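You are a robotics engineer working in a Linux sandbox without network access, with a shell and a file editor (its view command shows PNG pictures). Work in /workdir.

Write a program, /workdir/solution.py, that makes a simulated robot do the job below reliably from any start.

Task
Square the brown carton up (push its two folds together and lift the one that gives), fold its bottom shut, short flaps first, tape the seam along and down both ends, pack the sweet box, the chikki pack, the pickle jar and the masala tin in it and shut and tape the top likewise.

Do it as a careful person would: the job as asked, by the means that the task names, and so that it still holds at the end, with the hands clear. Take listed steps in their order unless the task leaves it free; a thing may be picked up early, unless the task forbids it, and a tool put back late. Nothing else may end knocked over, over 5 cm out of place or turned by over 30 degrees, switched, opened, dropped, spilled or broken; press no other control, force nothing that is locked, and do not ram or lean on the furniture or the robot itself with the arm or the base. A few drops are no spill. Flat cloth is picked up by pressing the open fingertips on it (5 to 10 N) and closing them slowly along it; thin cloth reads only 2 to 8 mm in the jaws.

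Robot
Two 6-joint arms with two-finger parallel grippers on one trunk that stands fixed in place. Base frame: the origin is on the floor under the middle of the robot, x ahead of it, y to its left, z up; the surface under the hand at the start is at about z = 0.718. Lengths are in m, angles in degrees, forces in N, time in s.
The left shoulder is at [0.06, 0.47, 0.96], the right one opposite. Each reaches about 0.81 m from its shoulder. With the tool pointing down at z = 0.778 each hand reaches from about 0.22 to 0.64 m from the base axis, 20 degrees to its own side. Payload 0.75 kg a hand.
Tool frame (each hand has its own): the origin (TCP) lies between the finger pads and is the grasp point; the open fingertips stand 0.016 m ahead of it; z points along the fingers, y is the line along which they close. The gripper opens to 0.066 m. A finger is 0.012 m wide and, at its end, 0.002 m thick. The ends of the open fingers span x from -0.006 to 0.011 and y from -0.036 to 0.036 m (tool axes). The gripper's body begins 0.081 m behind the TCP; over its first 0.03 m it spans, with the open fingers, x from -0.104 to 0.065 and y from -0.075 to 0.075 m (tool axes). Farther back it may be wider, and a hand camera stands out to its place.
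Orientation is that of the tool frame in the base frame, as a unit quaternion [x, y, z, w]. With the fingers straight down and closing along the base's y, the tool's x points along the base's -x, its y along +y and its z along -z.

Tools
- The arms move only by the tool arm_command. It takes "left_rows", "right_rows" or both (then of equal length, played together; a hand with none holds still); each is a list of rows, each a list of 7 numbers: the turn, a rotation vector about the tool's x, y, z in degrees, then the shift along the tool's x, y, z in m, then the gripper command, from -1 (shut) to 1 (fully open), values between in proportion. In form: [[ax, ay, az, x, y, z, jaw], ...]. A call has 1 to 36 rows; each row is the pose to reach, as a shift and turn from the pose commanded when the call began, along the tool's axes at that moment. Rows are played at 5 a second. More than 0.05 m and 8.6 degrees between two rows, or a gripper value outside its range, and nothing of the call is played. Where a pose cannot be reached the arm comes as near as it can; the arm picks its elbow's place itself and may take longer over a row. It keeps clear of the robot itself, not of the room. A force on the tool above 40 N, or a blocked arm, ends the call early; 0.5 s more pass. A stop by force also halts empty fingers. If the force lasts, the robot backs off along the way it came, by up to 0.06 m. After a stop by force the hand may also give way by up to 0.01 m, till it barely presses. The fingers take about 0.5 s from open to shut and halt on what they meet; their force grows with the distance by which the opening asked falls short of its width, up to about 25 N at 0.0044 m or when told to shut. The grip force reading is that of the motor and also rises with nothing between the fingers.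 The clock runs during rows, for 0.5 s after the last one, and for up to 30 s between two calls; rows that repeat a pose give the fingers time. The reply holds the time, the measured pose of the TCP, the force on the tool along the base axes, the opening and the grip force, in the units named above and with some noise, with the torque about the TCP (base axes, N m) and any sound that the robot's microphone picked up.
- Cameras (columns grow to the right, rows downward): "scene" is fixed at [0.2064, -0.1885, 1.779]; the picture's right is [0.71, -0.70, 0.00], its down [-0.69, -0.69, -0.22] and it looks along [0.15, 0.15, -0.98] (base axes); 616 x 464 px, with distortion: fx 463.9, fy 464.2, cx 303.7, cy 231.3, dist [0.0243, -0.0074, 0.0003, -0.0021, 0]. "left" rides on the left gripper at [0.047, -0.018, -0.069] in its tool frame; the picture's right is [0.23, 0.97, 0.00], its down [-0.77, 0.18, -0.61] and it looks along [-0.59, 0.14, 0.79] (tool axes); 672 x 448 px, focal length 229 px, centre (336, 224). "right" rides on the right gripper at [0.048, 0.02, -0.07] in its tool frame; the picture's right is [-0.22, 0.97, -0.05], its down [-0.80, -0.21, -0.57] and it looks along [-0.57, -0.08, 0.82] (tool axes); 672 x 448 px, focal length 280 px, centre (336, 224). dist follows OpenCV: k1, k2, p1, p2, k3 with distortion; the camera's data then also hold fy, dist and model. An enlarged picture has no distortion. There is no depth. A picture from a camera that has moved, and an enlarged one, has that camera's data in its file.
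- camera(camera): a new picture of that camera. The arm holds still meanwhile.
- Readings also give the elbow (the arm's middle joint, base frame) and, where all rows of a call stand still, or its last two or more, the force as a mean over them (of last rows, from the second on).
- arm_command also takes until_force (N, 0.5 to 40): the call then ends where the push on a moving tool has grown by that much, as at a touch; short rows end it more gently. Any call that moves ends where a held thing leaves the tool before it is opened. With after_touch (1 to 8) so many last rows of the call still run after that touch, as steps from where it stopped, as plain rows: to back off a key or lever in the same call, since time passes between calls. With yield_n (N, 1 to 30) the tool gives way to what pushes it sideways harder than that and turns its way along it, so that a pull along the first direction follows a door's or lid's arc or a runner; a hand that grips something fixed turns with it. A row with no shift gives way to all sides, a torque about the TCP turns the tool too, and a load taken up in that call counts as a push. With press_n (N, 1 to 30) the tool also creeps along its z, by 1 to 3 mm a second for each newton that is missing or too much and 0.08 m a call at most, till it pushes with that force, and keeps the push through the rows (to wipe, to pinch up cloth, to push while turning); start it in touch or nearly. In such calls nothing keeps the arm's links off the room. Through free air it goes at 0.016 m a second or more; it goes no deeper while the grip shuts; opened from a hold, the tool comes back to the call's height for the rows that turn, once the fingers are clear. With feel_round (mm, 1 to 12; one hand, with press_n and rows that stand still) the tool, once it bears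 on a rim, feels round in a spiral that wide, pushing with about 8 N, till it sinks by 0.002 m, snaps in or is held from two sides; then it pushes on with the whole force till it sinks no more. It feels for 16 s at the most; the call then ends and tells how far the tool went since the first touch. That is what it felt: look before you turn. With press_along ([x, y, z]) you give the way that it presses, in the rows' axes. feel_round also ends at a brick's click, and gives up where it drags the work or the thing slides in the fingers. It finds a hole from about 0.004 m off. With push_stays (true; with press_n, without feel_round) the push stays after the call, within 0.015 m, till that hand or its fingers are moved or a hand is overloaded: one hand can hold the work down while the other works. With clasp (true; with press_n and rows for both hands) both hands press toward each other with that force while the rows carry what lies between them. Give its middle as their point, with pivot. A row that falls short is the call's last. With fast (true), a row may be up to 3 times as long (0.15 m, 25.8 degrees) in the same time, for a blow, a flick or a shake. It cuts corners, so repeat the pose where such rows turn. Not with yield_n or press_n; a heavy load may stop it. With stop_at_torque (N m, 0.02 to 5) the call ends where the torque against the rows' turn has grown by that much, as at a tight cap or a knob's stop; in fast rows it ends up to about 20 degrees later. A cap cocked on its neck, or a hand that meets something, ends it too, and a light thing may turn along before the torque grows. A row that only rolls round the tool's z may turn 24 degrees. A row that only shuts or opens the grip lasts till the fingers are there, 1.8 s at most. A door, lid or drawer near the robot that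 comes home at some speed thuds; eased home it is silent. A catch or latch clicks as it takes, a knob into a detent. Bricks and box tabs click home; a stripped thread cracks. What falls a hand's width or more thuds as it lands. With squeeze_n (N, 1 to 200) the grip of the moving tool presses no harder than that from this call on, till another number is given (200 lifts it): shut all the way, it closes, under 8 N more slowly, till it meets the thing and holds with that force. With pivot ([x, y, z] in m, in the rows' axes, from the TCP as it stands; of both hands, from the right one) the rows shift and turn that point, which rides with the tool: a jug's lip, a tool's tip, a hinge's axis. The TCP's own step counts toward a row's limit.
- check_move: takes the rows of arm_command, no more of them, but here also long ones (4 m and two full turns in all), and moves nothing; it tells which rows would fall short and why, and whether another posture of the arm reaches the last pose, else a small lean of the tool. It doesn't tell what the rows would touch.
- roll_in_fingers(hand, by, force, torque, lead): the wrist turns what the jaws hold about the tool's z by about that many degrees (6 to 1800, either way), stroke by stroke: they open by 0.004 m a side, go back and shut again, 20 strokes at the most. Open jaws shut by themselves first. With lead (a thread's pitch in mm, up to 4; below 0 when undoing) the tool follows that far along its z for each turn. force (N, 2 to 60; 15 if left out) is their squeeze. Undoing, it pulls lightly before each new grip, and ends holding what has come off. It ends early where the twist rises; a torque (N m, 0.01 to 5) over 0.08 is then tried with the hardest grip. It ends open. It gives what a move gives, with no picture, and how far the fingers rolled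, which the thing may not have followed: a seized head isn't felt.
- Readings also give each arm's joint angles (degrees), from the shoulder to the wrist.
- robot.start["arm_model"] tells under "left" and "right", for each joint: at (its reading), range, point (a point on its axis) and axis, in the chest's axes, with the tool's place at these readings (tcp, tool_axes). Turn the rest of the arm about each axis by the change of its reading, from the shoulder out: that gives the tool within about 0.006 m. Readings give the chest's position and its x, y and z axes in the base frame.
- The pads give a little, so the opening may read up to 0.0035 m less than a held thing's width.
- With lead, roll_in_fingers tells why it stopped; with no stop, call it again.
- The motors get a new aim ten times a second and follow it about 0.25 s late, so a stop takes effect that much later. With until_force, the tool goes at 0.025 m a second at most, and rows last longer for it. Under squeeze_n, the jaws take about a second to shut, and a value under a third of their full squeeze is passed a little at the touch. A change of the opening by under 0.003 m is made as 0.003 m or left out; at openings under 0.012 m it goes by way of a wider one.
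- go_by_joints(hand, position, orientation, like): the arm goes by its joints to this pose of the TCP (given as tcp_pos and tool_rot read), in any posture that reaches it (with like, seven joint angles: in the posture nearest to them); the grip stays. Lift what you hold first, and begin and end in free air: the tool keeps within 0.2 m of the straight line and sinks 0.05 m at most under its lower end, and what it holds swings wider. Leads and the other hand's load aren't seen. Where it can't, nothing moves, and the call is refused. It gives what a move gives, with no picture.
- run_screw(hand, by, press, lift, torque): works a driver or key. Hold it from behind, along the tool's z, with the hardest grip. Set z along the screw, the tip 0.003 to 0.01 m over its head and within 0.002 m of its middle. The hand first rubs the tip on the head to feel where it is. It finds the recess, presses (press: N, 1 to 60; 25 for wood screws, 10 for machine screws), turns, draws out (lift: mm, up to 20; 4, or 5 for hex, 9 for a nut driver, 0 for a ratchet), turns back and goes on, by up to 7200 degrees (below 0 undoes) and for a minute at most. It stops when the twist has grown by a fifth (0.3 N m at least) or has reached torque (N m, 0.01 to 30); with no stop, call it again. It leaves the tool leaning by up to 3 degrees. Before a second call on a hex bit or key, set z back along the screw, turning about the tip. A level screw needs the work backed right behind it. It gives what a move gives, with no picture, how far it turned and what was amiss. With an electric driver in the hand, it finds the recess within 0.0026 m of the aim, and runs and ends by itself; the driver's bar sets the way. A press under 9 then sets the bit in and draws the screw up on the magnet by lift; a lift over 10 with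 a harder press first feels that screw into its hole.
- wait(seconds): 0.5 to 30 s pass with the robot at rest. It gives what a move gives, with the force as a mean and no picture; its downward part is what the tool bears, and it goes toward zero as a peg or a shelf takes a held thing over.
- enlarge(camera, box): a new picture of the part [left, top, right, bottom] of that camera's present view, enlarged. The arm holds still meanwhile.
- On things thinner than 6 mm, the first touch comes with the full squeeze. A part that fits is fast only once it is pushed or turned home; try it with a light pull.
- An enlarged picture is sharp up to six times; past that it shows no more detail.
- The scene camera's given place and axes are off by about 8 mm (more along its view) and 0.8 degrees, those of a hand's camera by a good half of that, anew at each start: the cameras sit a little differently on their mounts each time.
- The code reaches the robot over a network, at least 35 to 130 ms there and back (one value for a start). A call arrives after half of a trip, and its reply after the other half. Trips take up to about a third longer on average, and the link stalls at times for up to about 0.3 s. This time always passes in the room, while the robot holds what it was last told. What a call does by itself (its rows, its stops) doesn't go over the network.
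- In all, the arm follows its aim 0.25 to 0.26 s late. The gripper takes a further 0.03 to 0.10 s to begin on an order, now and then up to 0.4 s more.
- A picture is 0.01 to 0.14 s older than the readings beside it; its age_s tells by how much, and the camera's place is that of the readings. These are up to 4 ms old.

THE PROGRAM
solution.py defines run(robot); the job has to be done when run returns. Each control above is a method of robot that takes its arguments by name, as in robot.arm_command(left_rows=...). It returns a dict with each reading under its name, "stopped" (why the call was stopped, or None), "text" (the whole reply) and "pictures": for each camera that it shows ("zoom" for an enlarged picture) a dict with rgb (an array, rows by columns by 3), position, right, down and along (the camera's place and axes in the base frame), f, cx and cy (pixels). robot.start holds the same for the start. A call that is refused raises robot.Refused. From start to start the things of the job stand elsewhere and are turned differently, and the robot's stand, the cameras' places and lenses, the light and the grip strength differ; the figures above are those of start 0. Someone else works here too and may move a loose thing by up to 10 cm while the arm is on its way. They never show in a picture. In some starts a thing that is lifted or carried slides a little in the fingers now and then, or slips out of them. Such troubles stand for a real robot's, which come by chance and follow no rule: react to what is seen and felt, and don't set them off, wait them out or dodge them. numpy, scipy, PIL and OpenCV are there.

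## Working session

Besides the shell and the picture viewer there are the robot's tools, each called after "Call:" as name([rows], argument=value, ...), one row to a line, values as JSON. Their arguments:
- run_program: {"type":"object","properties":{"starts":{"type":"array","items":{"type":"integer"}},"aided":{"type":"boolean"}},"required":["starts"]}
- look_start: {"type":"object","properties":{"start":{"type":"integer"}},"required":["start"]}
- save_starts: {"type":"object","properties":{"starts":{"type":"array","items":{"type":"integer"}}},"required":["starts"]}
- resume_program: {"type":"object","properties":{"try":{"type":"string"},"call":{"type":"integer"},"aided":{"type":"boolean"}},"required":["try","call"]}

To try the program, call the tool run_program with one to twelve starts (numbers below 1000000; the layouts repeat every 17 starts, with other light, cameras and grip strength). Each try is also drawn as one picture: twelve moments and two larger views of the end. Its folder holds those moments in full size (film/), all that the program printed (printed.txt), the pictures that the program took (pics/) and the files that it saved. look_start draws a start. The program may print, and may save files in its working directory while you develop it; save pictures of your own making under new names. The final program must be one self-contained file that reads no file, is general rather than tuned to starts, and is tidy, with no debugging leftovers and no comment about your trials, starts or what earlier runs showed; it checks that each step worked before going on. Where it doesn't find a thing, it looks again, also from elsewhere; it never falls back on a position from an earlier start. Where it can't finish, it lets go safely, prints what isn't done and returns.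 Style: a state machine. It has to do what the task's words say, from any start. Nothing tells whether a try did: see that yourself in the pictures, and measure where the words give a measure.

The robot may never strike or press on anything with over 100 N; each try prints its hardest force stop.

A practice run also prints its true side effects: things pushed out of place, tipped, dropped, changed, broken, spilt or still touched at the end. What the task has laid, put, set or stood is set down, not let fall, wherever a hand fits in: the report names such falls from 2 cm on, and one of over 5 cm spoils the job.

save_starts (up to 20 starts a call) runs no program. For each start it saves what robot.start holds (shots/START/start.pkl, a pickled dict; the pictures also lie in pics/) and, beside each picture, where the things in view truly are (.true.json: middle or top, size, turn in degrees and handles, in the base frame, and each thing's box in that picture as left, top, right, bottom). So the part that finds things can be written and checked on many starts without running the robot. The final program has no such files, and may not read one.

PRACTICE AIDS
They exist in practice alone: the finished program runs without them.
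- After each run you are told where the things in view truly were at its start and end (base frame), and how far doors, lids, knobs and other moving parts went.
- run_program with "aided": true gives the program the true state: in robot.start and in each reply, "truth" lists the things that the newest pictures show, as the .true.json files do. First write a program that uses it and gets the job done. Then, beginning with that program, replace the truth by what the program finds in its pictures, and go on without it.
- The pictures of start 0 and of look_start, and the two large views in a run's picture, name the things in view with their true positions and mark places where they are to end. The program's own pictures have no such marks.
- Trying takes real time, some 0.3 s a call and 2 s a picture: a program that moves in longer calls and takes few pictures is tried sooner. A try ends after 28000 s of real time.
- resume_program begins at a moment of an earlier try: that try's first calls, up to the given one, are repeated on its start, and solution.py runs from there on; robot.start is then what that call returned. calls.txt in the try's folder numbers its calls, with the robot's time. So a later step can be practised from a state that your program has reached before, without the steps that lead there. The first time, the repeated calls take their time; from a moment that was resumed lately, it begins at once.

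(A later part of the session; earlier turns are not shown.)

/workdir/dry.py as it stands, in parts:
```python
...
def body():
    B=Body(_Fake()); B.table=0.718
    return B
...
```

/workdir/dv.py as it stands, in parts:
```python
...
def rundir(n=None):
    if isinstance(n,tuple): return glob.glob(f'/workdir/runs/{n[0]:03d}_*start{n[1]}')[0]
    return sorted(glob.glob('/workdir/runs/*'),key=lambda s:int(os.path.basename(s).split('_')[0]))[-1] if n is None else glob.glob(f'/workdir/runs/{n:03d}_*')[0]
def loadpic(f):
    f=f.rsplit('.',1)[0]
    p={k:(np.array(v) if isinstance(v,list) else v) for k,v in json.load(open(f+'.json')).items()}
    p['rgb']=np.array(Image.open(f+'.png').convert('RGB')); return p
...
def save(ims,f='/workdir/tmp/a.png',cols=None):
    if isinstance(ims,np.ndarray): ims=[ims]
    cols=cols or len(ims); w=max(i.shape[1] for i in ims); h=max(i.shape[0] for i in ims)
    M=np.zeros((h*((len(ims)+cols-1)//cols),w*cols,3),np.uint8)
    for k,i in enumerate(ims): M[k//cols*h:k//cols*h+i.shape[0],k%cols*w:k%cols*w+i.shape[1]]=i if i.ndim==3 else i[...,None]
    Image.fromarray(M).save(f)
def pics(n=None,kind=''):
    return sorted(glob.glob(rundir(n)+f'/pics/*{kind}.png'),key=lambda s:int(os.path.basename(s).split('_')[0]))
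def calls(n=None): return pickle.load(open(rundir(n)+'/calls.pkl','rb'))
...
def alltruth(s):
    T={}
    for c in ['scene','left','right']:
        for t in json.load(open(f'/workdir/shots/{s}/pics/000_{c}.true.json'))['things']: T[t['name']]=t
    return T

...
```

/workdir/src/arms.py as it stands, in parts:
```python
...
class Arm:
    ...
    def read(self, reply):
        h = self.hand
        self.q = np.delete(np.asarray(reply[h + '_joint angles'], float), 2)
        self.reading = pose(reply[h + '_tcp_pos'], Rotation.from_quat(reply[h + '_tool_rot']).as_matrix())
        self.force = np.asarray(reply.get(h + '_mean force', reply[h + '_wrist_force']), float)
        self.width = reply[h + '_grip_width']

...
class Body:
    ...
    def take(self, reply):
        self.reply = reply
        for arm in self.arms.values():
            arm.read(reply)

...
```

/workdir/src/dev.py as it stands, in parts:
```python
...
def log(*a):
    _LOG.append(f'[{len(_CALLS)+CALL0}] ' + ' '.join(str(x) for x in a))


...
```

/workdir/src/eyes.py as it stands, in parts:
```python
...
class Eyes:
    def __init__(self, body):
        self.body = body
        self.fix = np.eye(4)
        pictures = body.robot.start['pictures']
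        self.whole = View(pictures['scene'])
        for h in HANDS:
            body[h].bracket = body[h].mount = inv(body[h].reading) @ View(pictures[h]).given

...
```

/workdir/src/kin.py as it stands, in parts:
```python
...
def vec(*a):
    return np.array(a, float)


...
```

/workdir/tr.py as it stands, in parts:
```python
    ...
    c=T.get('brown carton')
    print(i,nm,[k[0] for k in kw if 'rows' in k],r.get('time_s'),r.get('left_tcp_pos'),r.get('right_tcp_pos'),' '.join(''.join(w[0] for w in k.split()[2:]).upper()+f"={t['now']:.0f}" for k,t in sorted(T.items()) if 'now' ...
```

```bash
cd /workdir && for f in e31 e36 e37 e38; do echo "=== $f"; cat exp/$f.py; done; cat tmp/cal2.py tmp/fing.py
```

```text
=== e31
#parts kin vis arms dev devcal
def main(robot):
    cal=CAL[2]; B,(K,H,G)=dev_body(robot,cal); zt=B.table
    def W(x,z,pitch,fx,fz,yaw=0): return K@work(vec(x/1000,0,z/1000),180+yaw,pitch)@H
    def L(y,z,el,*_): return K@placed(lean(-EY,el)@rot(EZ,180),CO,(-0.03,y/1000,z/1000))
    def go(*a,speed=0.02,settle=0):
        B['right'].push=(K[:3,:3]@vec(a[3],0,a[4]),apply(inv(H),ROLLER))
        B.move(right=W(*a),speed=speed,spin=20,settle=settle); r=B['right']; g=robot.truth['red tape gun']
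        log(a,(apply(inv(K)@r.tool@inv(H),ROLLER)*1000).round(),g['tilt'],(apply(inv(K),g['centre'])*1000).round(),r.width,robot.thing('brown carton')[12:-24])
    go(150,10,25,0,0); go(140,-55,40,0,0)
    if robot.fresh: H=true_hold(B,H)
    go(130,-55,42,0,0)
    for z in (-55,-36,-20,-4): go(126,z,42,-11,0)
    for a in [(134,-4,40,0,0),(130,24,35,0,0),(104,24,33,0,0)]: go(*a)
    H=true_hold(B,H); go(104,18,33,0,0,settle=0.0015); robot.camera(camera='left')
    for x in (104,95,85,75,65,55,45): go(x,14,33,0,-7)
    robot.camera(camera='left')
    B['left'].push=(0*EZ,TIP); B.move(left=[L(-5,15,25),L(50,15,30)],speed=0.04); stat(B,'lifted')
    B['left'].push=(-10*EZ,TIP); B.move(left=L(50,2,35),speed=0.03); stat(B,'pressed')
    for a in [(0,14,33,0,-7),(-50,14,28,0,-7),(-104,14,22,0,-7),(-104,24,20,0,0),(-134,24,-10,0,0),(-134,-8,-30,0,0)]: go(*a)
    H=true_hold(B,H); go(-131,-8,-30,0,0,settle=0.0015)
    for z in (-8,-16,-24,-32,-40,-48,-56): go(-126,z,-30,8,0)
    dmark('end',B,(K,H,G))
    for p in (-20,-10,0,10,20,30): go(-126,-56,p,9,0)
    for a in [(-126,-66,30,8,0),(-126,-76,30,8,0),(-145,-76,30,0,0),(-160,-76,30,0,0),(-160,0,25,0,0),(-160,60,25,0,0)]: go(*a)
    B['left'].push=(0*EZ,TIP); B.move(left=shifted(B['left'].aim,vec(0,0.05,0.08)))
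    B.travel('right',work(vec(0.4,-0.4,zt+0.25),164,20)@H)
    look_from(B,'left',apply(K,(0.18,0.17,0.05)),apply(K,(0.11,0,-0.03)))
    look_from(B,'left',apply(K,(-0.22,0.12,0.1)),apply(K,(-0.11,0,-0.03)))
    dmark('cut',B,(K,H,G))
=== e36
#parts kin vis arms dev devcal
def main(robot):
    cal=CAL[2]; B,(K,H,G)=dev_body(robot,cal); zt=B.table
    T=G@H
    def rim():
        if not robot.fresh: return pose((0.39,0.01,zt+0.114),rot(EZ,-20))
        K=true_rim(robot,-20); K[:2,3]=true_walls(robot)[0][:2]; return K
    B.travel('right',shifted(T,EZ*0.08),[T]); H=true_hold(B,H) if robot.fresh else H; T=G@H
    B.move(right=shifted(T,EZ*0.015),settle=0.002); B.move(right=T,speed=0.02)
    B['right'].weight=(0,TIP); B['right'].held=np.zeros((0,4)); B.press('right',0*EZ); log(robot.thing('red tape gun'))
    B.grip('right',OPEN); B.move(right=shifted(T,EZ*0.08)); log(robot.thing('red tape gun'))
    B.things['red tape gun']=(G@pose((-0.0365,-0.0087,0.029)),vec(0.153,0.063,0.029))
    K=true_rim(robot,-15); B.things['carton']=(K@pose((0,0,-0.093)),vec(0.115,0.08,0.095))
    C=K@pose((0,0,-0.084)); C2=pose((0.39,0.01,zt+0.086),rot(EZ,-20))
    def P(C,s,y,roll): return C@pose(R=rot(EY,roll))@placed(axes(-EY*s,EZ*s),TIP,(0,s*y,0))
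    def way(s): 
        U=pose((*C[:2,3],zt+0.175),C[:3,:3]); V=pose((*C2[:2,3],zt+0.175),C2[:3,:3])
        return [P(C,s,0.11,0),P(C,s,0.083,0),P(C,s,0.0787,0),P(U,s,0.0787,0)]+[P(blend(U,V,k/6),s,0.0787,ROLL*k/6) for k in range(1,7)]+[P(C2,s,0.0787,ROLL),P(C2,s,0.12,ROLL)]
    ROLL=-180
    W={h:way(SIDE[h]) for h in HANDS}
    for h in HANDS:
        B.grip(h,0.03); B.travel(h,W[h][0],W[h][1:]); B.settle(h)
    def go(i,**k):
        B.move(left=W['left'][i],right=W['right'][i],**k); stat(B,i)
    go(1,speed=0.04,settle=0.002)
    for h in HANDS: B[h].push=(-SIDE[h]*C[:3,1]*6,TIP)
    go(2,speed=0.01)
    for i in range(3,11):
        go(i,speed=0.05,spin=20)
    for h in HANDS: B[h].push=(0*EZ,TIP)
    go(11,speed=0.03)
    dmark('over',B,(K,H,G))
    K=rim(); B.things['carton']=(K@pose((0,0,-0.018)),vec(0.115,0.08,0.095))
    def P(s,th,r,lam=15):
        n=-EY*s; d=n*sind(th)+EZ*cosd(th)
        return K@placed(lean(n,90-lam)@rot(EZ,180),TIP,-n*0.0769+d*r/1000)
    steps=[(14,105,20),(25,55,20),(-10,55,18),(-35,55,15),(-60,55,10),(-80,55,10),(-100,55,10),(-115,55,15),(-125,55,15),(-135,55,20),(-145,55,20)]
    for h in HANDS:
        B.grip(h,OPEN); B.travel(h,P(SIDE[h],*steps[0]),[P(SIDE[h],*a) for a in steps]); B.settle(h)
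    for a in steps[1:]:
        for h in HANDS: B[h].push=(K[:3,:3]@(SIDE[h]*EY*cosd(a[0])+EZ*sind(a[0]))*(6 if a[0]<0 else 0),TIP)
        B.move(left=P(1,*a),right=P(-1,*a),speed=0.03,spin=20); stat(B,a)
    for h in HANDS: B[h].push=(0*EZ,TIP)
    for a in [(-120,55,15),(-90,55,10),(-60,55,10),(-35,120,15)]:
        B.move(left=P(1,*a),right=P(-1,*a),speed=0.05,spin=20); stat(B,a)
    dmark('splayed',B,(K,H,G))
    B.move(right=shifted(B['right'].aim,vec(-0.03,-0.22,0.03)))
    for n in ('sweet box','chikki pack','pickle jar','masala tin'):
        t=robot.truth[n]; B.things[n]=(pose(t['centre'],rot(EZ,t['yaw'])),np.array(t['size'])/2)
    hs=robot.truth['sweet box']['size'][2]
    for n,x,y,z,off in (('chikki pack',0.055,0,0.007,0.012),('sweet box',-0.009,0,0.005,0.015),('masala tin',0,-0.032,0.005+hs,0),('pickle jar',0,0.032,0.005+hs,0)):
        t=robot.truth[n]; h=t['size'][2]
        K=rim(); F=pose((*K[:2,3],zt),K[:3,:3])
        B.things['carton']=(K@pose((0,0,-0.018)),vec(0.115,0.08,0.095)); B.things['flaps']=(K,vec(0.11,0.155,0.02))
        Hg=placed(axes(-EZ,EY),TIP,(off,0,h-0.018))
        yaws=[t['yaw'],t['yaw']+180] if 'box' in n or 'pack' in n else [0,-30,30]
        def aim(t): return min((pose((*t['centre'][:2],zt),rot(EZ,a))@Hg for a in yaws),key=lambda T:min([abs(q[5]) for q in B['left'].solutions(T) if q[4]>0],default=999))
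        best=aim(t); B.grip('left',OPEN); B.travel('left',shifted(best,EZ*0.05),[best]); B.settle('left'); B.things.pop(n)
        robot.camera(camera='left'); best=aim(robot.truth[n]); B.move(left=shifted(best,EZ*0.05),settle=0.002); B.move(left=best,speed=0.04,settle=0.002); w=B.grip('left',0,10); rp(B,'left')
        B['left'].weight=(1.5,TIP)
        B.move(left=shifted(best,EZ*0.07),speed=0.05); rp(B,'left'); log(robot.thing(n))
        B['left'].held=np.c_[apply(inv(Hg),[(-0.03,0,h/2),(0.03,0,h/2)]),(0.04,0.04)]
        def P(x,z): return F@pose((x,0.05 if z>0.14 else 0 if z>0.1 else y,z+0.002),rot(EY,-14*(x>0.03))@rot(EZ,-90))@Hg
        B.travel('left',P(x*0.5,0.16),[P(x,z)]); B.move(left=P(x*0.75,0.125),settle=0.0015); log(robot.thing(n))
        for p in (P(x*0.75,z+0.04),P(x,z+0.02),P(x,z+0.004),P(x,z-0.002)):
            B.move(left=p,speed=0.04); log(robot.thing(n),(apply(inv(F),robot.truth[n]['centre'])*1000).round())
        B['left'].weight=(0,TIP); B['left'].held=np.zeros((0,4))
        B.grip('left',min(w+0.01,OPEN)); B.move(left=P(x,z+0.022),speed=0.04); B.move(left=[P(x*0.75,z+0.04),P(x*0.75,0.125),P(x*0.5,0.16)]); stat(B,'out'); log(robot.thing(n),(apply(inv(F),robot.truth[n]['centre'])*1000).round())
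    robot.camera(camera='left')
    B.move(left=shifted(B['left'].aim,vec(0,0.2,0)))
    snap(robot,K[:3,3]); dmark('packed',B,(K,H,G))
=== e37
#parts kin vis arms dev devcal
def main(robot):
    cal=CAL[2]; B,(K,H,G)=dev_body(robot,cal); zt=B.table
    def rim(K):
        if robot.fresh: K=true_rim(robot,-20)
        B.things['carton']=(K@pose((0,0,-0.018)),vec(0.115,0.08,0.095)); B.things['flaps']=(K,vec(0.11,0.155,0.02)); return K
    K=rim(K)
    def P(s,X,z,*_):
        return K@placed(lean(-EY*s,68),TIP,(-s*(0.1118+0.033-X/1000),0.005*s,z/1000-0.0039))
    steps=[(-22,100,0),(-22,54,0),(0,55,3),(23,50,3),(40,33,4),(46,12,5),(44,-5,5),(36,-27,5)]
    for h in HANDS:
        B.grip(h,OPEN); B.travel(h,P(SIDE[h],*steps[0]),[P(SIDE[h],*a) for a in steps]); B.settle(h)
    for a in steps[1:]:
        for h in HANDS: B[h].push=(K[:3,:3]@unit(SIDE[h]*EX*a[1]-EZ*a[0])*a[2],TIP)
        B.move(left=P(1,*a),right=P(-1,*a),speed=0.03,spin=20); stat(B,a)
    for h in HANDS: B[h].jaw=-1; B[h].push=(-3*EZ,TIP)
    B.play({h:[B[h].goal]*6 for h in HANDS},squeeze_n=200); stat(B,(B['left'].width,B['right'].width))
    for h in HANDS: B[h].jaw=1
    B.play({h:[B[h].goal]*4 for h in HANDS}); stat(B,'open')
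    for h in HANDS: B[h].push=(0*EZ,TIP)
    B.move(left=[P(1,40,0),P(1,40,40),shifted(P(1,40,70),EY*0.15)],right=[P(-1,40,0),P(-1,40,40),shifted(P(-1,40,70),-EY*0.15)],speed=0.06); stat(B,'free')
    K=rim(K); dmark('short',B,(K,H,G))
    def P(s,th,r,el,f):
        n=-EY*s; d=n*sind(th)+EZ*cosd(th)
        return K@placed(lean(n,el),vec(0.0093 if th>el else -0.001,0,0.016),-n*0.0769+d*r/1000)
    steps=[(-90,110,45,0),(-105,85,45,0),(-92,62,45,0),(-72,60,45,3),(-50,57,45,4),(-28,57,42,4),(0,57,25,4),(30,57,25,4),(60,57,28,5),(80,56,30,6),(91,53,30,8),(60,55,30,2),(25,80,30,0)]
    for h in HANDS:
        B.travel(h,P(SIDE[h],*steps[0]),[P(SIDE[h],*a) for a in steps]); B.settle(h)
    for a in steps[1:]:
        th=max(a[0],-28)
        for h in HANDS: B[h].push=(K[:3,:3]@(-SIDE[h]*EY*cosd(th)-EZ*sind(th))*a[3],TIP)
        B.move(left=P(1,*a),right=P(-1,*a),speed=0.03,spin=20); stat(B,a)
    B.move(left=P(1,0,110,30,0),right=P(-1,0,110,30,0))
    K=rim(K); B.things.pop('flaps'); snap(robot,K[:3,3]); dmark('long',B,(K,H,G))
=== e38
#parts kin vis arms dev devcal
def main(robot):
    cal=CAL[2]; B,(K,H,G)=dev_body(robot,cal); zt=B.table
    def P(s,th,r,el,f):
        n=-EY*s; d=n*sind(th)+EZ*cosd(th)
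        return K@placed(lean(n,el)@rot(EZ,180),vec(0.0093 if th<el else -0.001,0,0.016),-n*0.0769+d*r/1000)
    steps=[(-90,110,45,0),(-105,85,45,0),(-92,62,45,0),(-72,60,48,3),(-50,57,48,4),(-28,57,42,4),(0,57,25,4),(30,57,25,3),(60,57,25,3),(80,56,25,4),(90,52,25,8)]
    def L(y,z,el,x=-30): return K@placed(lean(-EY,el)@rot(EZ,180),CO,(x/1000,y/1000,z/1000))
    for h in HANDS:
        B.travel(h,P(SIDE[h],*steps[0]),[P(SIDE[h],*a) for a in steps]); B.settle(h)
    for a in steps[1:]:
        th=max(a[0],-28)
        for h in HANDS: B[h].push=(K[:3,:3]@(-SIDE[h]*EY*cosd(th)-EZ*sind(th))*a[3],TIP)
        B.move(left=P(1,*a),right=P(-1,*a),speed=0.04,spin=20); stat(B,a)
    B['left'].push=(-3*EZ,TIP); B.move(left=[L(15,6,23,0),L(-10,6,21)],speed=0.03); stat(B,'across')
    B['left'].push=(-10*EZ,TIP); B.move(left=L(-10,2,23),speed=0.03); stat(B,'down')
    B['right'].push=(0*EZ,TIP); B.move(right=shifted(B['right'].aim,K[:3,:3]@vec(0,-0.05,0.07))); stat(B,'alone'); robot.camera(camera='right')
    K=true_rim(robot,-20); B.things.pop('flaps'); B.things['carton']=(K@pose((0,0,-LONG_RIM)),vec(0.115,0.08,0.06))
    g=robot.truth['red tape gun']; R=rot(EZ,g['yaw']); G=pose(vec(*g['centre'][:2],zt)-R@vec(-0.0365,-0.0087,0),R)
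    def hold(el): return placed(lean(EX,el)@rot(EZ,180),(0.004,0,0.006),(-0.069,-0.024,0.018))
    H=hold(46); T=G@H
    way=[shifted(T,EZ*0.07-R@EX*0.005),shifted(T,-R@EX*0.005),T,shifted(T,EZ*0.04),shifted(T,EZ*0.1)]
    B.travel('right',way[0],way[1:]); B.settle('right'); log(robot.thing('red tape gun'))
    box=B.things.pop('red tape gun')
    B.move(right=way[1:3],speed=0.05); B.grip('right',0)
    B['right'].weight=(3.0,apply(inv(H),(-0.01,-0.01,0.029)))
    B.move(right=way[3],speed=0.03); B.move(right=way[4])
    B['right'].held=np.c_[apply(inv(H),[(0,0,0.029),(0.09,-0.05,0.029)]),(0.06,0.04)]
    H=placed(lean(EX,39)@rot(EZ,180),(0.004,0,0.006),(-0.0715,-0.026,0.018))
    def W(x,z,pitch,fx=0,fz=0,yaw=0): return K@work(vec(x/1000,0,z/1000),180+yaw,pitch)@H
    B.travel('right',W(150,60,20),[W(140,-55,40),W(0,14,33),W(-126,-46,-18)])
    def go(*a,speed=0.02,settle=0):
        B['right'].push=(K[:3,:3]@vec(a[3],0,a[4]),apply(inv(H),ROLLER))
        B.move(right=W(*a),speed=speed,spin=20,settle=settle); r=B['right']; g=robot.truth['red tape gun']
        log(a,(apply(inv(K)@r.tool@inv(H),ROLLER)*1000).round(),g['tilt'],(apply(inv(K),g['centre'])*1000).round(),r.width,robot.thing('brown carton')[12:-24])
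    dmark('held',B,(K,H,G))
    go(150,10,25,0,0); go(140,-52,40,0,0)
    if robot.fresh: H=true_hold(B,H)
    go(130,-52,42,0,0); robot.camera(camera='right'); robot.camera(camera='left')
    for z in (-52,-36,-20,-4): go(126,z,42,-11,0)
    for a in [(134,-4,40,0,0),(130,24,35,0,0),(104,24,33,0,0)]: go(*a)
    if robot.fresh: H=true_hold(B,H)
    go(104,18,33,0,0,settle=0.0015); robot.camera(camera='right'); robot.camera(camera='left')
    for x in (104,85,65,45): go(x,14,33,0,-7)
    B['left'].push=(0*EZ,TIP); B.move(left=[L(-5,15,25),L(50,15,30)],speed=0.04); stat(B,'lifted')
    B['left'].push=(-10*EZ,TIP); B.move(left=L(50,2,35),speed=0.03); stat(B,'pressed')
    for a in [(0,14,33,0,-7),(-50,14,28,0,-7),(-104,14,22,0,-7),(-104,24,20,0,0),(-134,24,-10,0,0),(-134,-8,-22,0,0)]: go(*a)
    if robot.fresh: H=true_hold(B,H)
    go(-131,-8,-22,0,0,settle=0.0015); robot.camera(camera='right'); robot.camera(camera='left')
    for z in (-8,-16,-24,-32,-40,-46): go(-126,z,-23-z/9,8,0)
    dmark('end',B,(K,H,G))
    for p in (-10,-5,0,5,10,15):
        go(-126,-46,p,8,0)
        if 'snap' in str(B.reply.get('heard')): break
    for a in [(-145,-46,10,0,0),(-160,0,15,0,0),(-160,60,25,0,0)]: go(*a)
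    B['left'].push=(0*EZ,TIP); B.move(left=shifted(B['left'].aim,vec(0,0.15,0.1)))
    B.travel('right',work(vec(0.4,-0.4,zt+0.25),164,20)@H)
    snap(robot,K[:3,3]); stat(B,'end')
    dmark('cut',B,(K,H,G))
from servo import *
D=pickle.load(open('tmp/cal1.pkl','rb')); G=pickle.load(open('tmp/fing.pkl','rb'))
def wedge(s,w):
    x0,x1,t,xa,xb,yi,yo,zt,yb=s
    P=np.array([(x0,0,zt),(x1,0,zt),(x0,t,zt),(x1,t,zt),(xa,yi,-34),(xb,yi,-34),(xa,yo,-34),(xb,yo+yb,-34)])/1000+(0,w/2,0)
    return np.vstack([P,P*(1,-1,1)])
S0=vec(-1.07,9.3,0.5,-16.5,20.4,4,21.4,16,-0.6)
mp=lambda p:pose(p[:3]/1000,cv2.Rodrigues(np.radians(p[3:]))[0])
def pr(C,X,f,c): y=apply(inv(C),X); return y[:,:2]/y[:,2:]*f+c
for key in D:
    D[key]=[d for d in D[key] if d['q']>0.8]
    for d in D[key]:
        d['j']=postures(key[1],d['T'])[0]; d['F']=levers(key[1],d['j'])[0]; d['g']=d['F']@vec(1,.65,.06,-0.005)
        for k in 'X','px','n': d[k]=d[k][::3]
OUT={}
def go(name,sp):
    # own: mount6, off6, focal, flex6, lash6, base6, harm12, gain6
    sizes=dict(mount=[3,3,8,.4,.4,.4],off=[1.5]*6,foc=[0.02],flex=[0,5,10,50,50,50],lash=[.3]*6,glash=[.5]*6,base=[3,3,3,.3,.3,.3],harm=[.5]*12,harm2=[.5]*12,gain=[0.01]*6,tool=[3,3,3,1,1,1])
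    use=['mount','off']+sp; sc=np.concatenate([sizes[u] for u in use]); print('==',name)
    for k,key in enumerate(D):
        h=key[1]
        def un(x):
            x=x*sc;o={u:np.zeros(len(sizes[u])) for u in sizes};i=0
            for u in use: o[u]=x[i:i+len(sizes[u])];i+=len(sizes[u])
            return o
        def res(x,split=False):
            o=un(x); a=[];b=[]; M=G[k][0][2]@mp(o['mount']); fs=1+o['foc'][0]
            for f,c,giv,w,(ends,t,px,n) in G[k]:
                W=wedge(S0,w); ok=(ends%8<4).any(1); a.append(0.3*((pr(M,W[ends[:,0]]*(1-t)+W[ends[:,1]]*t,f*fs,c)-px)*n).sum(1)[ok])
            for d in D[key]:
                j=d['j']; jr=np.radians(j)
                q=j+o['off']+o['flex']*d['g']+o['lash']*np.tanh(d['dq']/0.5)+o['glash']*np.tanh(d['g']/0.003)+o['harm'][:6]*np.sin(jr)+o['harm'][6:]*np.cos(jr)+o['harm2'][:6]*np.sin(2*jr)+o['harm2'][6:]*np.cos(2*jr)+o['gain']*(j-[30,15,100,0,60,0])
                B=pose(shoulder(h))
                b.append(((pr(B@mp(o['base'])@inv(B)@forward(h,q)[0]@mp(o['tool'])@M,d['X'],d['f']*fs,d['c'])-d['px'])*d['n']).sum(1))
            if split: return np.concatenate(a)/0.3,np.concatenate(b)
            return np.concatenate(a+b+[x*2])
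        r=optimize.least_squares(res,np.zeros(len(sc)),loss='soft_l1',max_nfev=15); a,b=res(r.x,True); o=un(r.x)
        OUT[key]=(np.r_[o['base']*([.001]*3+[1]*3),o['off'],o['tool']*([.001]*3+[1]*3)].round(5).tolist(),(G[k][0][2]@mp(o['mount'])).round(6).tolist())
        print(key,len(D[key]),np.abs(a).mean().round(2),np.abs(b).mean().round(2),*[f'{u}{o[u].round(3 if u in "focgain" else 1)}' for u in use] if name=='v' else '')
if __name__=='__main__':
    go('v',[]); go('v',['flex']); 
    for e in (['foc'],['lash'],['glash'],['base'],['harm'],['gain'],['tool']): go(e[0],['flex']+e)
from dv import *
def wedge(s,w):
    x0,x1,t,xa,xb,yi,yo,ya,yb=s
    P=np.array([(x0,0,16),(x1,0,16),(x0,t,16),(x1,t,16),(xa,yi,-34),(xb,yi+ya,-34),(xa,yo,-34),(xb,yo+yb,-34)])/1000+(0,w/2,0)
    return [P,P*(1,-1,1)]
S0=vec(-1,10.5,1.5,-20,19,4.6,22,0,0)
data=[]
def prep(p,T):
    v=View(p); v.given=inv(T)@v.given; lum=cv2.GaussianBlur(v.rgb.max(2),(0,0),0.8)
    ref=np.percentile(lum,75)
    return v,1-ramp(lum/ref,0.45,0.7)
for st in (2,13,16):
    C=calls((7,st))
    for h in HANDS:
        P=pics((7,st),h)[1:]; idx=[i for i,c in enumerate(C) if c[0]=='camera' and c[1]['camera']==h]; g=[]
        for k in (21,22,23):
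            p=loadpic(P[k]); r=C[idx[k]-1][2]
            if k==21: p['rgb']=np.percentile([loadpic(f)['rgb'] for f in P[:22]],60,axis=0)
            g.append((*prep(p,toolof(r,h)),r[h+'_grip_width']))
        data.append(g); print([x[2] for x in g])
mp=lambda p:pose(p[:3],cv2.Rodrigues(np.radians(p[3:]))[0])
def hide(v,w):
    m=np.ones_like(v.hidden)
    for P in wedge(S0,w):
        Q=P.copy(); Q[4:]=P[:4]+(P[4:]-P[:4])*0.72
        cv2.fillConvexPoly(m,cv2.convexHull(v.project(Q).astype(np.int32)),0)
    v.hidden=cv2.erode(m,cv2.getStructuringElement(cv2.MORPH_ELLIPSE,(81,81)))
S=S0.copy(); ps=[np.zeros(6) for g in data]
for it in range(3):
    E=[]
    for k,g in enumerate(data):
        ee=[]
        for v,m,w in g:
            v.pose=v.given@mp(ps[k]); hide(v,w)
            p,q,e=fit_outline(lambda p:(wedge(S,w),[v.given@mp(p)]),ps[k],[.004]*3+[.5]*3,[(v,m)],(30,20,12,6,4) if it==0 else (6,4))
            ee.append(e[0])
        E.append(ee)
    def res(x):
        s=x[:9]; out=[(s-S0)/2]
        for k,g in enumerate(data):
            p=x[9+6*k:15+6*k]*([.001]*3+[1]*3); out.append(p/([.003]*3+[.3]*3))
            for (v,m,w),(ends,t,px,n) in zip(g,E[k]):
                c=np.vstack(wedge(s,w)); ok=(ends%8<4).any(1)
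                out.append((((v.project(c[ends[:,0]]*(1-t)+c[ends[:,1]]*t,v.given@mp(p))-px)*n).sum(1))[ok])
        return np.concatenate(out)
    r=optimize.least_squares(res,np.r_[S,np.concatenate([p*([1000]*3+[1]*3) for p in ps])],loss='soft_l1',max_nfev=30)
    S=r.x[:9]; ps=[r.x[9+6*k:15+6*k]*([.001]*3+[1]*3) for k in range(len(data))]
    print(S,np.median(np.abs(r.fun)))
print(r.x[9:].reshape(-1,6).round(2))
ims=[]
for k in (2,5):
    for (v,m,w),e in zip(data[k],E[k]):
        v.pose=v.given@mp(ps[k]); ims.append(overlay(v,wedge(S,w),None)[100:400,100:600])
save(ims,cols=3); pickle.dump(ps,open('tmp/mounts.pkl','wb'))
pickle.dump([[(v.focal,v.centre,v.given,w,e) for (v,m,w),e in zip(g,ee)] for g,ee in zip(data,E)],open('tmp/fing.pkl','wb'))
```

```bash
cd /workdir && ls runs | tail -20 && d=$(ls -d runs/064_*start3) && ls $d $d/pics | head -100 && cat $d/log.txt | head -50 && cat mont.py && python3 mont.py tmp/a.png 6 0.45 $(ls $d/pics/*.png | sort -t/ -k4 -n)
```

```text
059_start2
060_start2
061_start2
063_start13
063_start7
064_start0
064_start1
064_start10
064_start11
064_start12
064_start25
064_start3
064_start36
064_start4
064_start5
064_start6
064_start9
065_start14
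065_start15
065_start16
runs/064_start3:
calls.pkl
calls.txt
film
film.png
log.txt
marks.pkl
pics
printed.txt
solution.py
truth.pkl

runs/064_start3/pics:
000_left.json
000_left.png
000_right.json
000_right.png
000_scene.json
000_scene.png
006_scene.json
006_scene.png
007_zoom.json
007_zoom.png
008_zoom.json
008_zoom.png
009_zoom.json
009_zoom.png
012_left.json
012_left.png
014_left.json
014_left.png
017_left.json
017_left.png
019_left.json
019_left.png
022_left.json
022_left.png
024_left.json
024_left.png
029_left.json
029_left.png
031_left.json
031_left.png
034_left.json
034_left.png
036_left.json
036_left.png
039_left.json
039_left.png
041_left.json
041_left.png
044_left.json
044_left.png
048_right.json
048_right.png
051_right.json
051_right.png
053_right.json
053_right.png
056_right.json
056_right.png
058_right.json
058_right.png
062_right.json
062_right.png
065_right.json
065_right.png
067_right.json
067_right.png
070_right.json
070_right.png
072_right.json
072_right.png
075_right.json
075_right.png
077_right.json
077_right.png
080_right.json
080_right.png
084_left.json
084_left.png
086_left.json
086_left.png
088_left.json
088_left.png
091_left.json
091_left.png
095_right.json
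095_right.png
097_right.json
097_right.png
[8] (np.float32(5301.685), -105, np.float64(0.28000000000000014), np.float64(-0.3159999999999995))
[8] 80
[10] cal left
[12] cal left
[14] cal left
[16] cal left
[18] cal left
[20] cal left
[23] cal left
[25] cal left
[27] cal left
[29] cal left
[31] cal left
[33] cal left
[35] cal left
[36] 80
[38] cal right
[40] cal right
[42] cal right
[44] cal right
[46] cal right
[49] cal right
[51] cal right
[53] cal right
[55] cal right
[57] cal right
[59] cal right
[61] cal right
[63] cal right
[66] good sweet box
[68] good chikki pack
[70] good pickle jar
[72] good masala tin
[75] gun
[77] gun
#!/usr/bin/env python3
"""mont.py out cols scale files..."""
import sys
from PIL import Image, ImageDraw
out,cols,sc=sys.argv[1],int(sys.argv[2]),float(sys.argv[3]); fs=sys.argv[4:]
ims=[Image.open(f).convert('RGB') for f in fs]
ims=[i.resize((int(i.width*sc),int(i.height*sc)),Image.LANCZOS) for i in ims]
w=max(i.width for i in ims);h=max(i.height for i in ims)
rows=(len(ims)+cols-1)//cols
M=Image.new('RGB',(w*cols,h*rows))
for k,(i,f) in enumerate(zip(ims,fs)):
    ImageDraw.Draw(i).text((3,3),f.split('/')[-1],fill=(255,255,0))
    M.paste(i,((k%cols)*w,(k//cols)*h))
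M.save(out)
```

View /workdir/tmp/a.png

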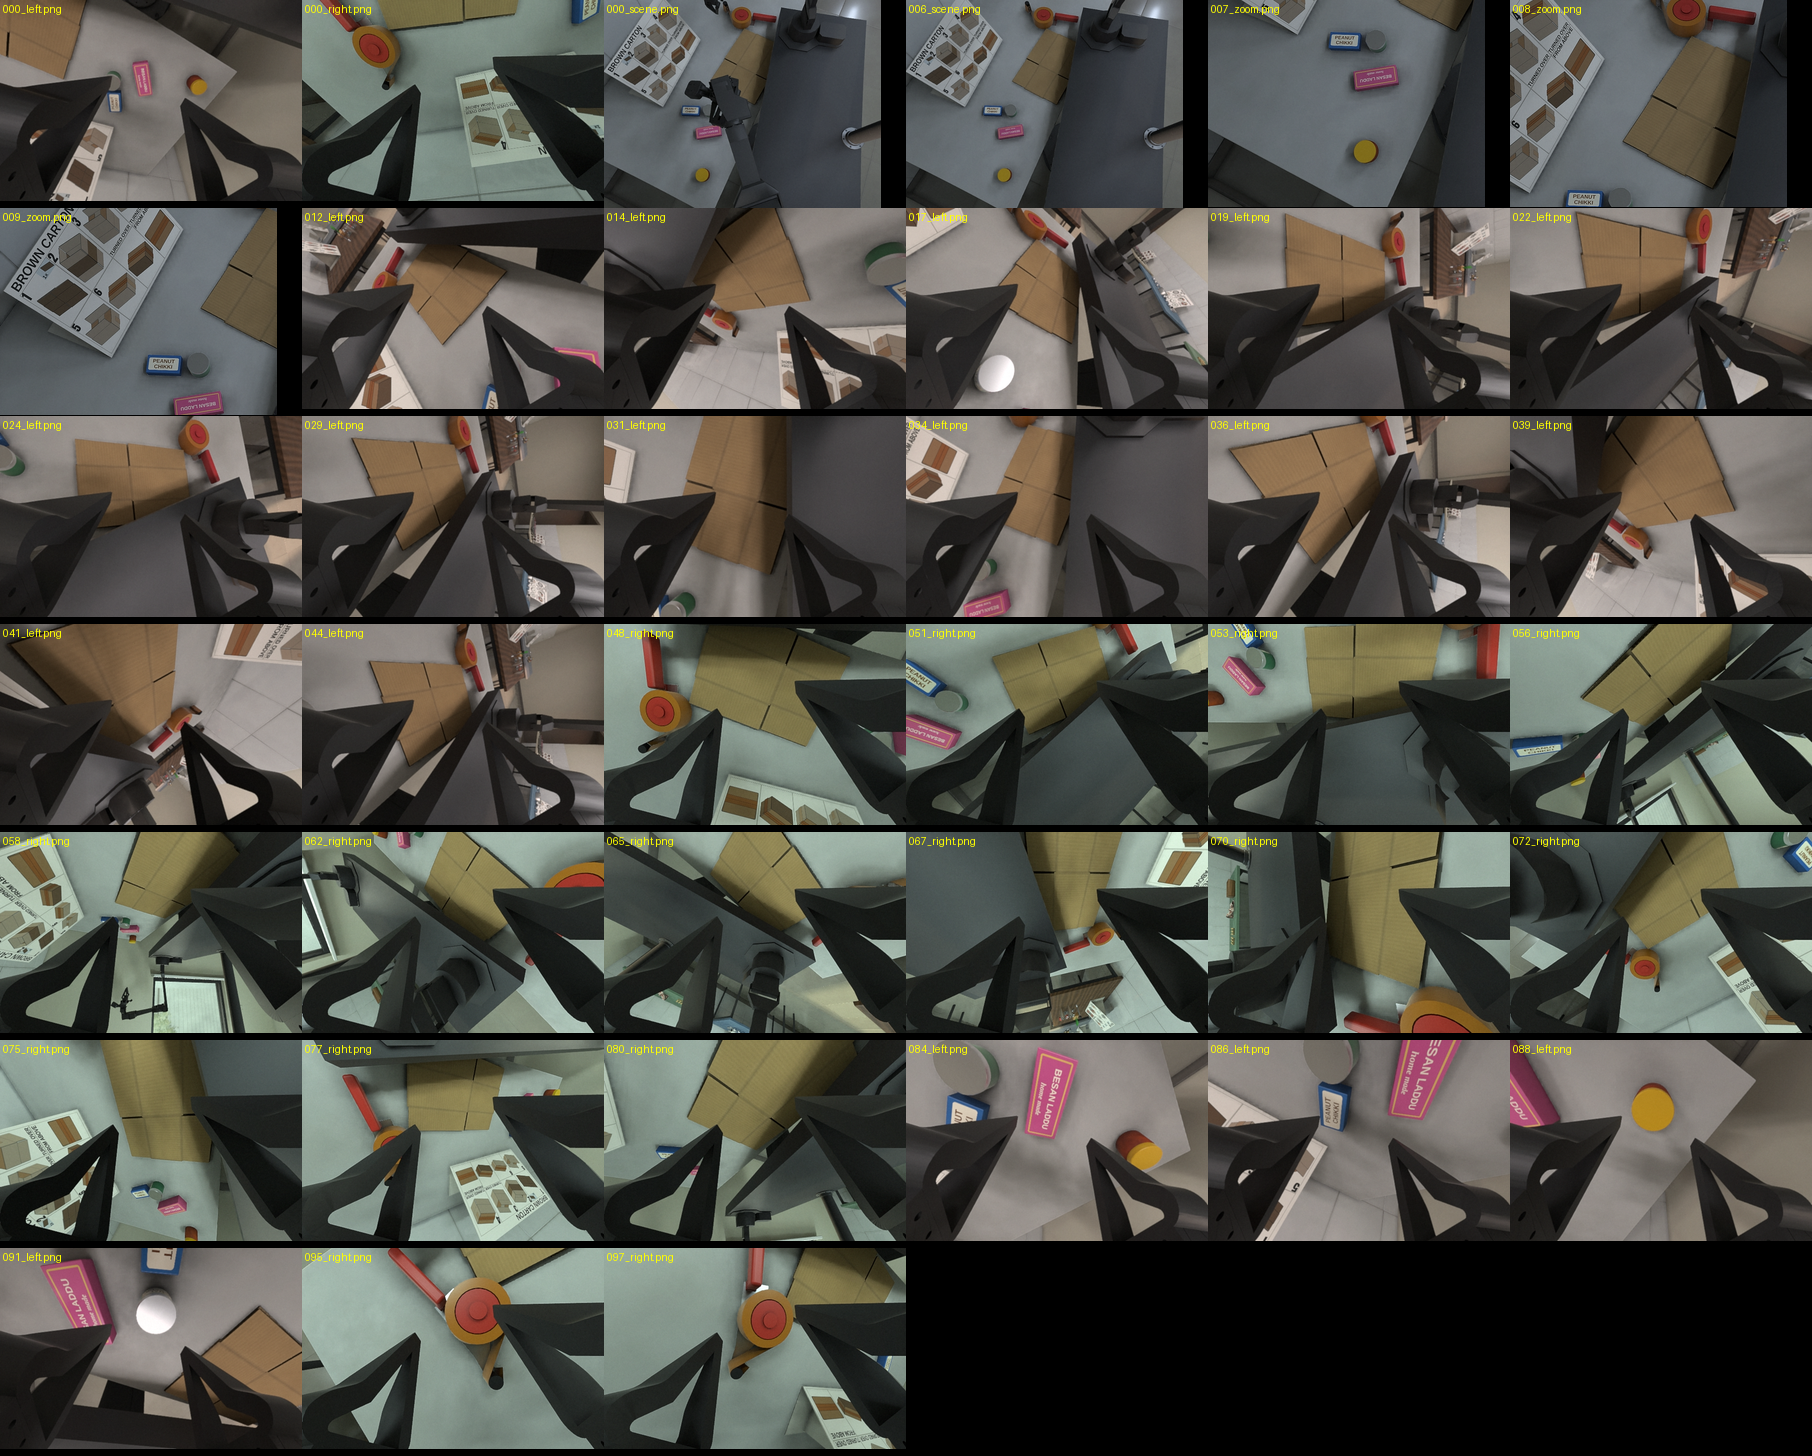

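```bash
cd /workdir && cat > rep.py <<'EOF'
"""offline replay of recorded runs through the production code"""
from dv import *
import time
for _p in ('arms','eyes'): exec(open(f'/workdir/src/{_p}.py').read())
SET=[(64,0),(64,1),(64,36),(64,3),(64,4),(64,5),(64,6),(63,7),(64,25),(64,9),(64,10),(64,11),(64,12),(63,13),(65,14),(65,15),(65,16)]
class Replay:
    def __init__(s,key):
        s.dir=rundir(key); s.calls=calls(key); P=pics(key); s.shots=[]
        s.start=pickle.load(open(f'/workdir/shots/{key[1]}/start.pkl','rb'))
        P=[f for f in P if not os.path.basename(f).startswith('000')]
        tags={}
        for l in open(s.dir+'/log.txt'):
            if l[0]=='[' and l[1:l.index(']')].isdigit(): tags.setdefault(int(l[1:l.index(']')]),l[l.index(']')+2:].strip())
        last=s.start; tr=alltruth(key[1])
        for i,(n,kw,r) in enumerate(s.calls):
            tr={**tr,**{t['name']:t for t in r.get('truth',[])}}
            if 'left_tcp_pos' in r: last=r
            if n in ('camera','enlarge'):
                s.shots.append(dict(cam=kw['camera'] if n=='camera' else 'zoom',file=P[len(s.shots)],reply=last,tag=tags.get(i+1,''),truth=tr,call=i+1))
        s.truth=tr
    def camera(s,camera): return {'pictures':{camera:loadpic(s.now['file'])}}
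    def enlarge(s,camera,box): return {'pictures':{'zoom':loadpic(s.now['file'])}}
    def view(s,E,shot):
        s.now=shot; E.body.take(shot['reply'])
        for a in E.body.arms.values(): a.goal=a.q
        return E.zoom(vec(0.4,0,0.72),0.2) if shot['cam']=='zoom' else E.shot(shot['cam'])
    def tagged(s,t): return [x for x in s.shots if x['tag'].startswith(t)]
EOF
cat > tmp/t.py <<'EOF'
import sys; sys.path.insert(0,'/workdir')
from rep import *
for key in SET:
    R=Replay(key); a=alltruth(key[1]); b=R.truth
    print(key,len(R.shots),[(n,(np.array(b[n]['centre'])-a[n]['centre']).round(3)) for n in a if 'centre' in a[n] and np.linalg.norm(np.array(b[n]['centre'])-a[n]['centre'])>0.002], [n for n in b if 'carton' not in n])
save([loadpic(Replay(k).shots[0]['file'])['rgb'][::2,::2] for k in SET],cols=6)
EOF
ls tmp/*.py | head -50; head -3 tmp/cal1.py; python3 tmp/t.py
```

```text
tmp/cal1.py
tmp/cal2.py
tmp/dv.py
tmp/fing.py
tmp/layouts.py
tmp/servo.py
tmp/t.py
tmp/t2.py
from dv import *
out={}
for st in (2,13,16):
(64, 0) 36 [] ['sweet box', 'chikki pack', 'pickle jar', 'masala tin', 'red tape gun', 'leaflet']
(64, 1) 36 [] ['sweet box', 'chikki pack', 'pickle jar', 'masala tin', 'red tape gun', 'leaflet']
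(64, 36) 36 [] ['sweet box', 'chikki pack', 'pickle jar', 'masala tin', 'red tape gun', 'leaflet']
(64, 3) 36 [] ['sweet box', 'chikki pack', 'pickle jar', 'masala tin', 'red tape gun', 'leaflet']
(64, 4) 36 [] ['sweet box', 'chikki pack', 'pickle jar', 'masala tin', 'red tape gun', 'leaflet']
(64, 5) 36 [] ['sweet box', 'chikki pack', 'pickle jar', 'masala tin', 'red tape gun', 'leaflet']
(64, 6) 36 [] ['sweet box', 'chikki pack', 'pickle jar', 'masala tin', 'leaflet', 'red tape gun']
(63, 7) 36 [] ['sweet box', 'chikki pack', 'pickle jar', 'masala tin', 'leaflet', 'red tape gun']
(64, 25) 36 [] ['sweet box', 'chikki pack', 'pickle jar', 'masala tin', 'leaflet', 'red tape gun']
(64, 9) 36 [] ['sweet box', 'chikki pack', 'pickle jar', 'masala tin', 'red tape gun', 'leaflet']
(64, 10) 36 [] ['sweet box', 'chikki pack', 'pickle jar', 'masala tin', 'red tape gun', 'leaflet']
(64, 11) 36 [] ['sweet box', 'chikki pack', 'pickle jar', 'masala tin', 'red tape gun', 'leaflet']
(64, 12) 36 [] ['sweet box', 'chikki pack', 'pickle jar', 'masala tin', 'red tape gun', 'leaflet']
(63, 13) 36 [] ['sweet box', 'chikki pack', 'pickle jar', 'masala tin', 'red tape gun', 'leaflet']
(65, 14) 36 [] ['sweet box', 'chikki pack', 'pickle jar', 'masala tin', 'red tape gun', 'leaflet']
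(65, 15) 36 [] ['sweet box', 'chikki pack', 'pickle jar', 'masala tin', 'red tape gun', 'leaflet']
(65, 16) 36 [] ['sweet box', 'chikki pack', 'pickle jar', 'masala tin', 'red tape gun', 'leaflet']
```

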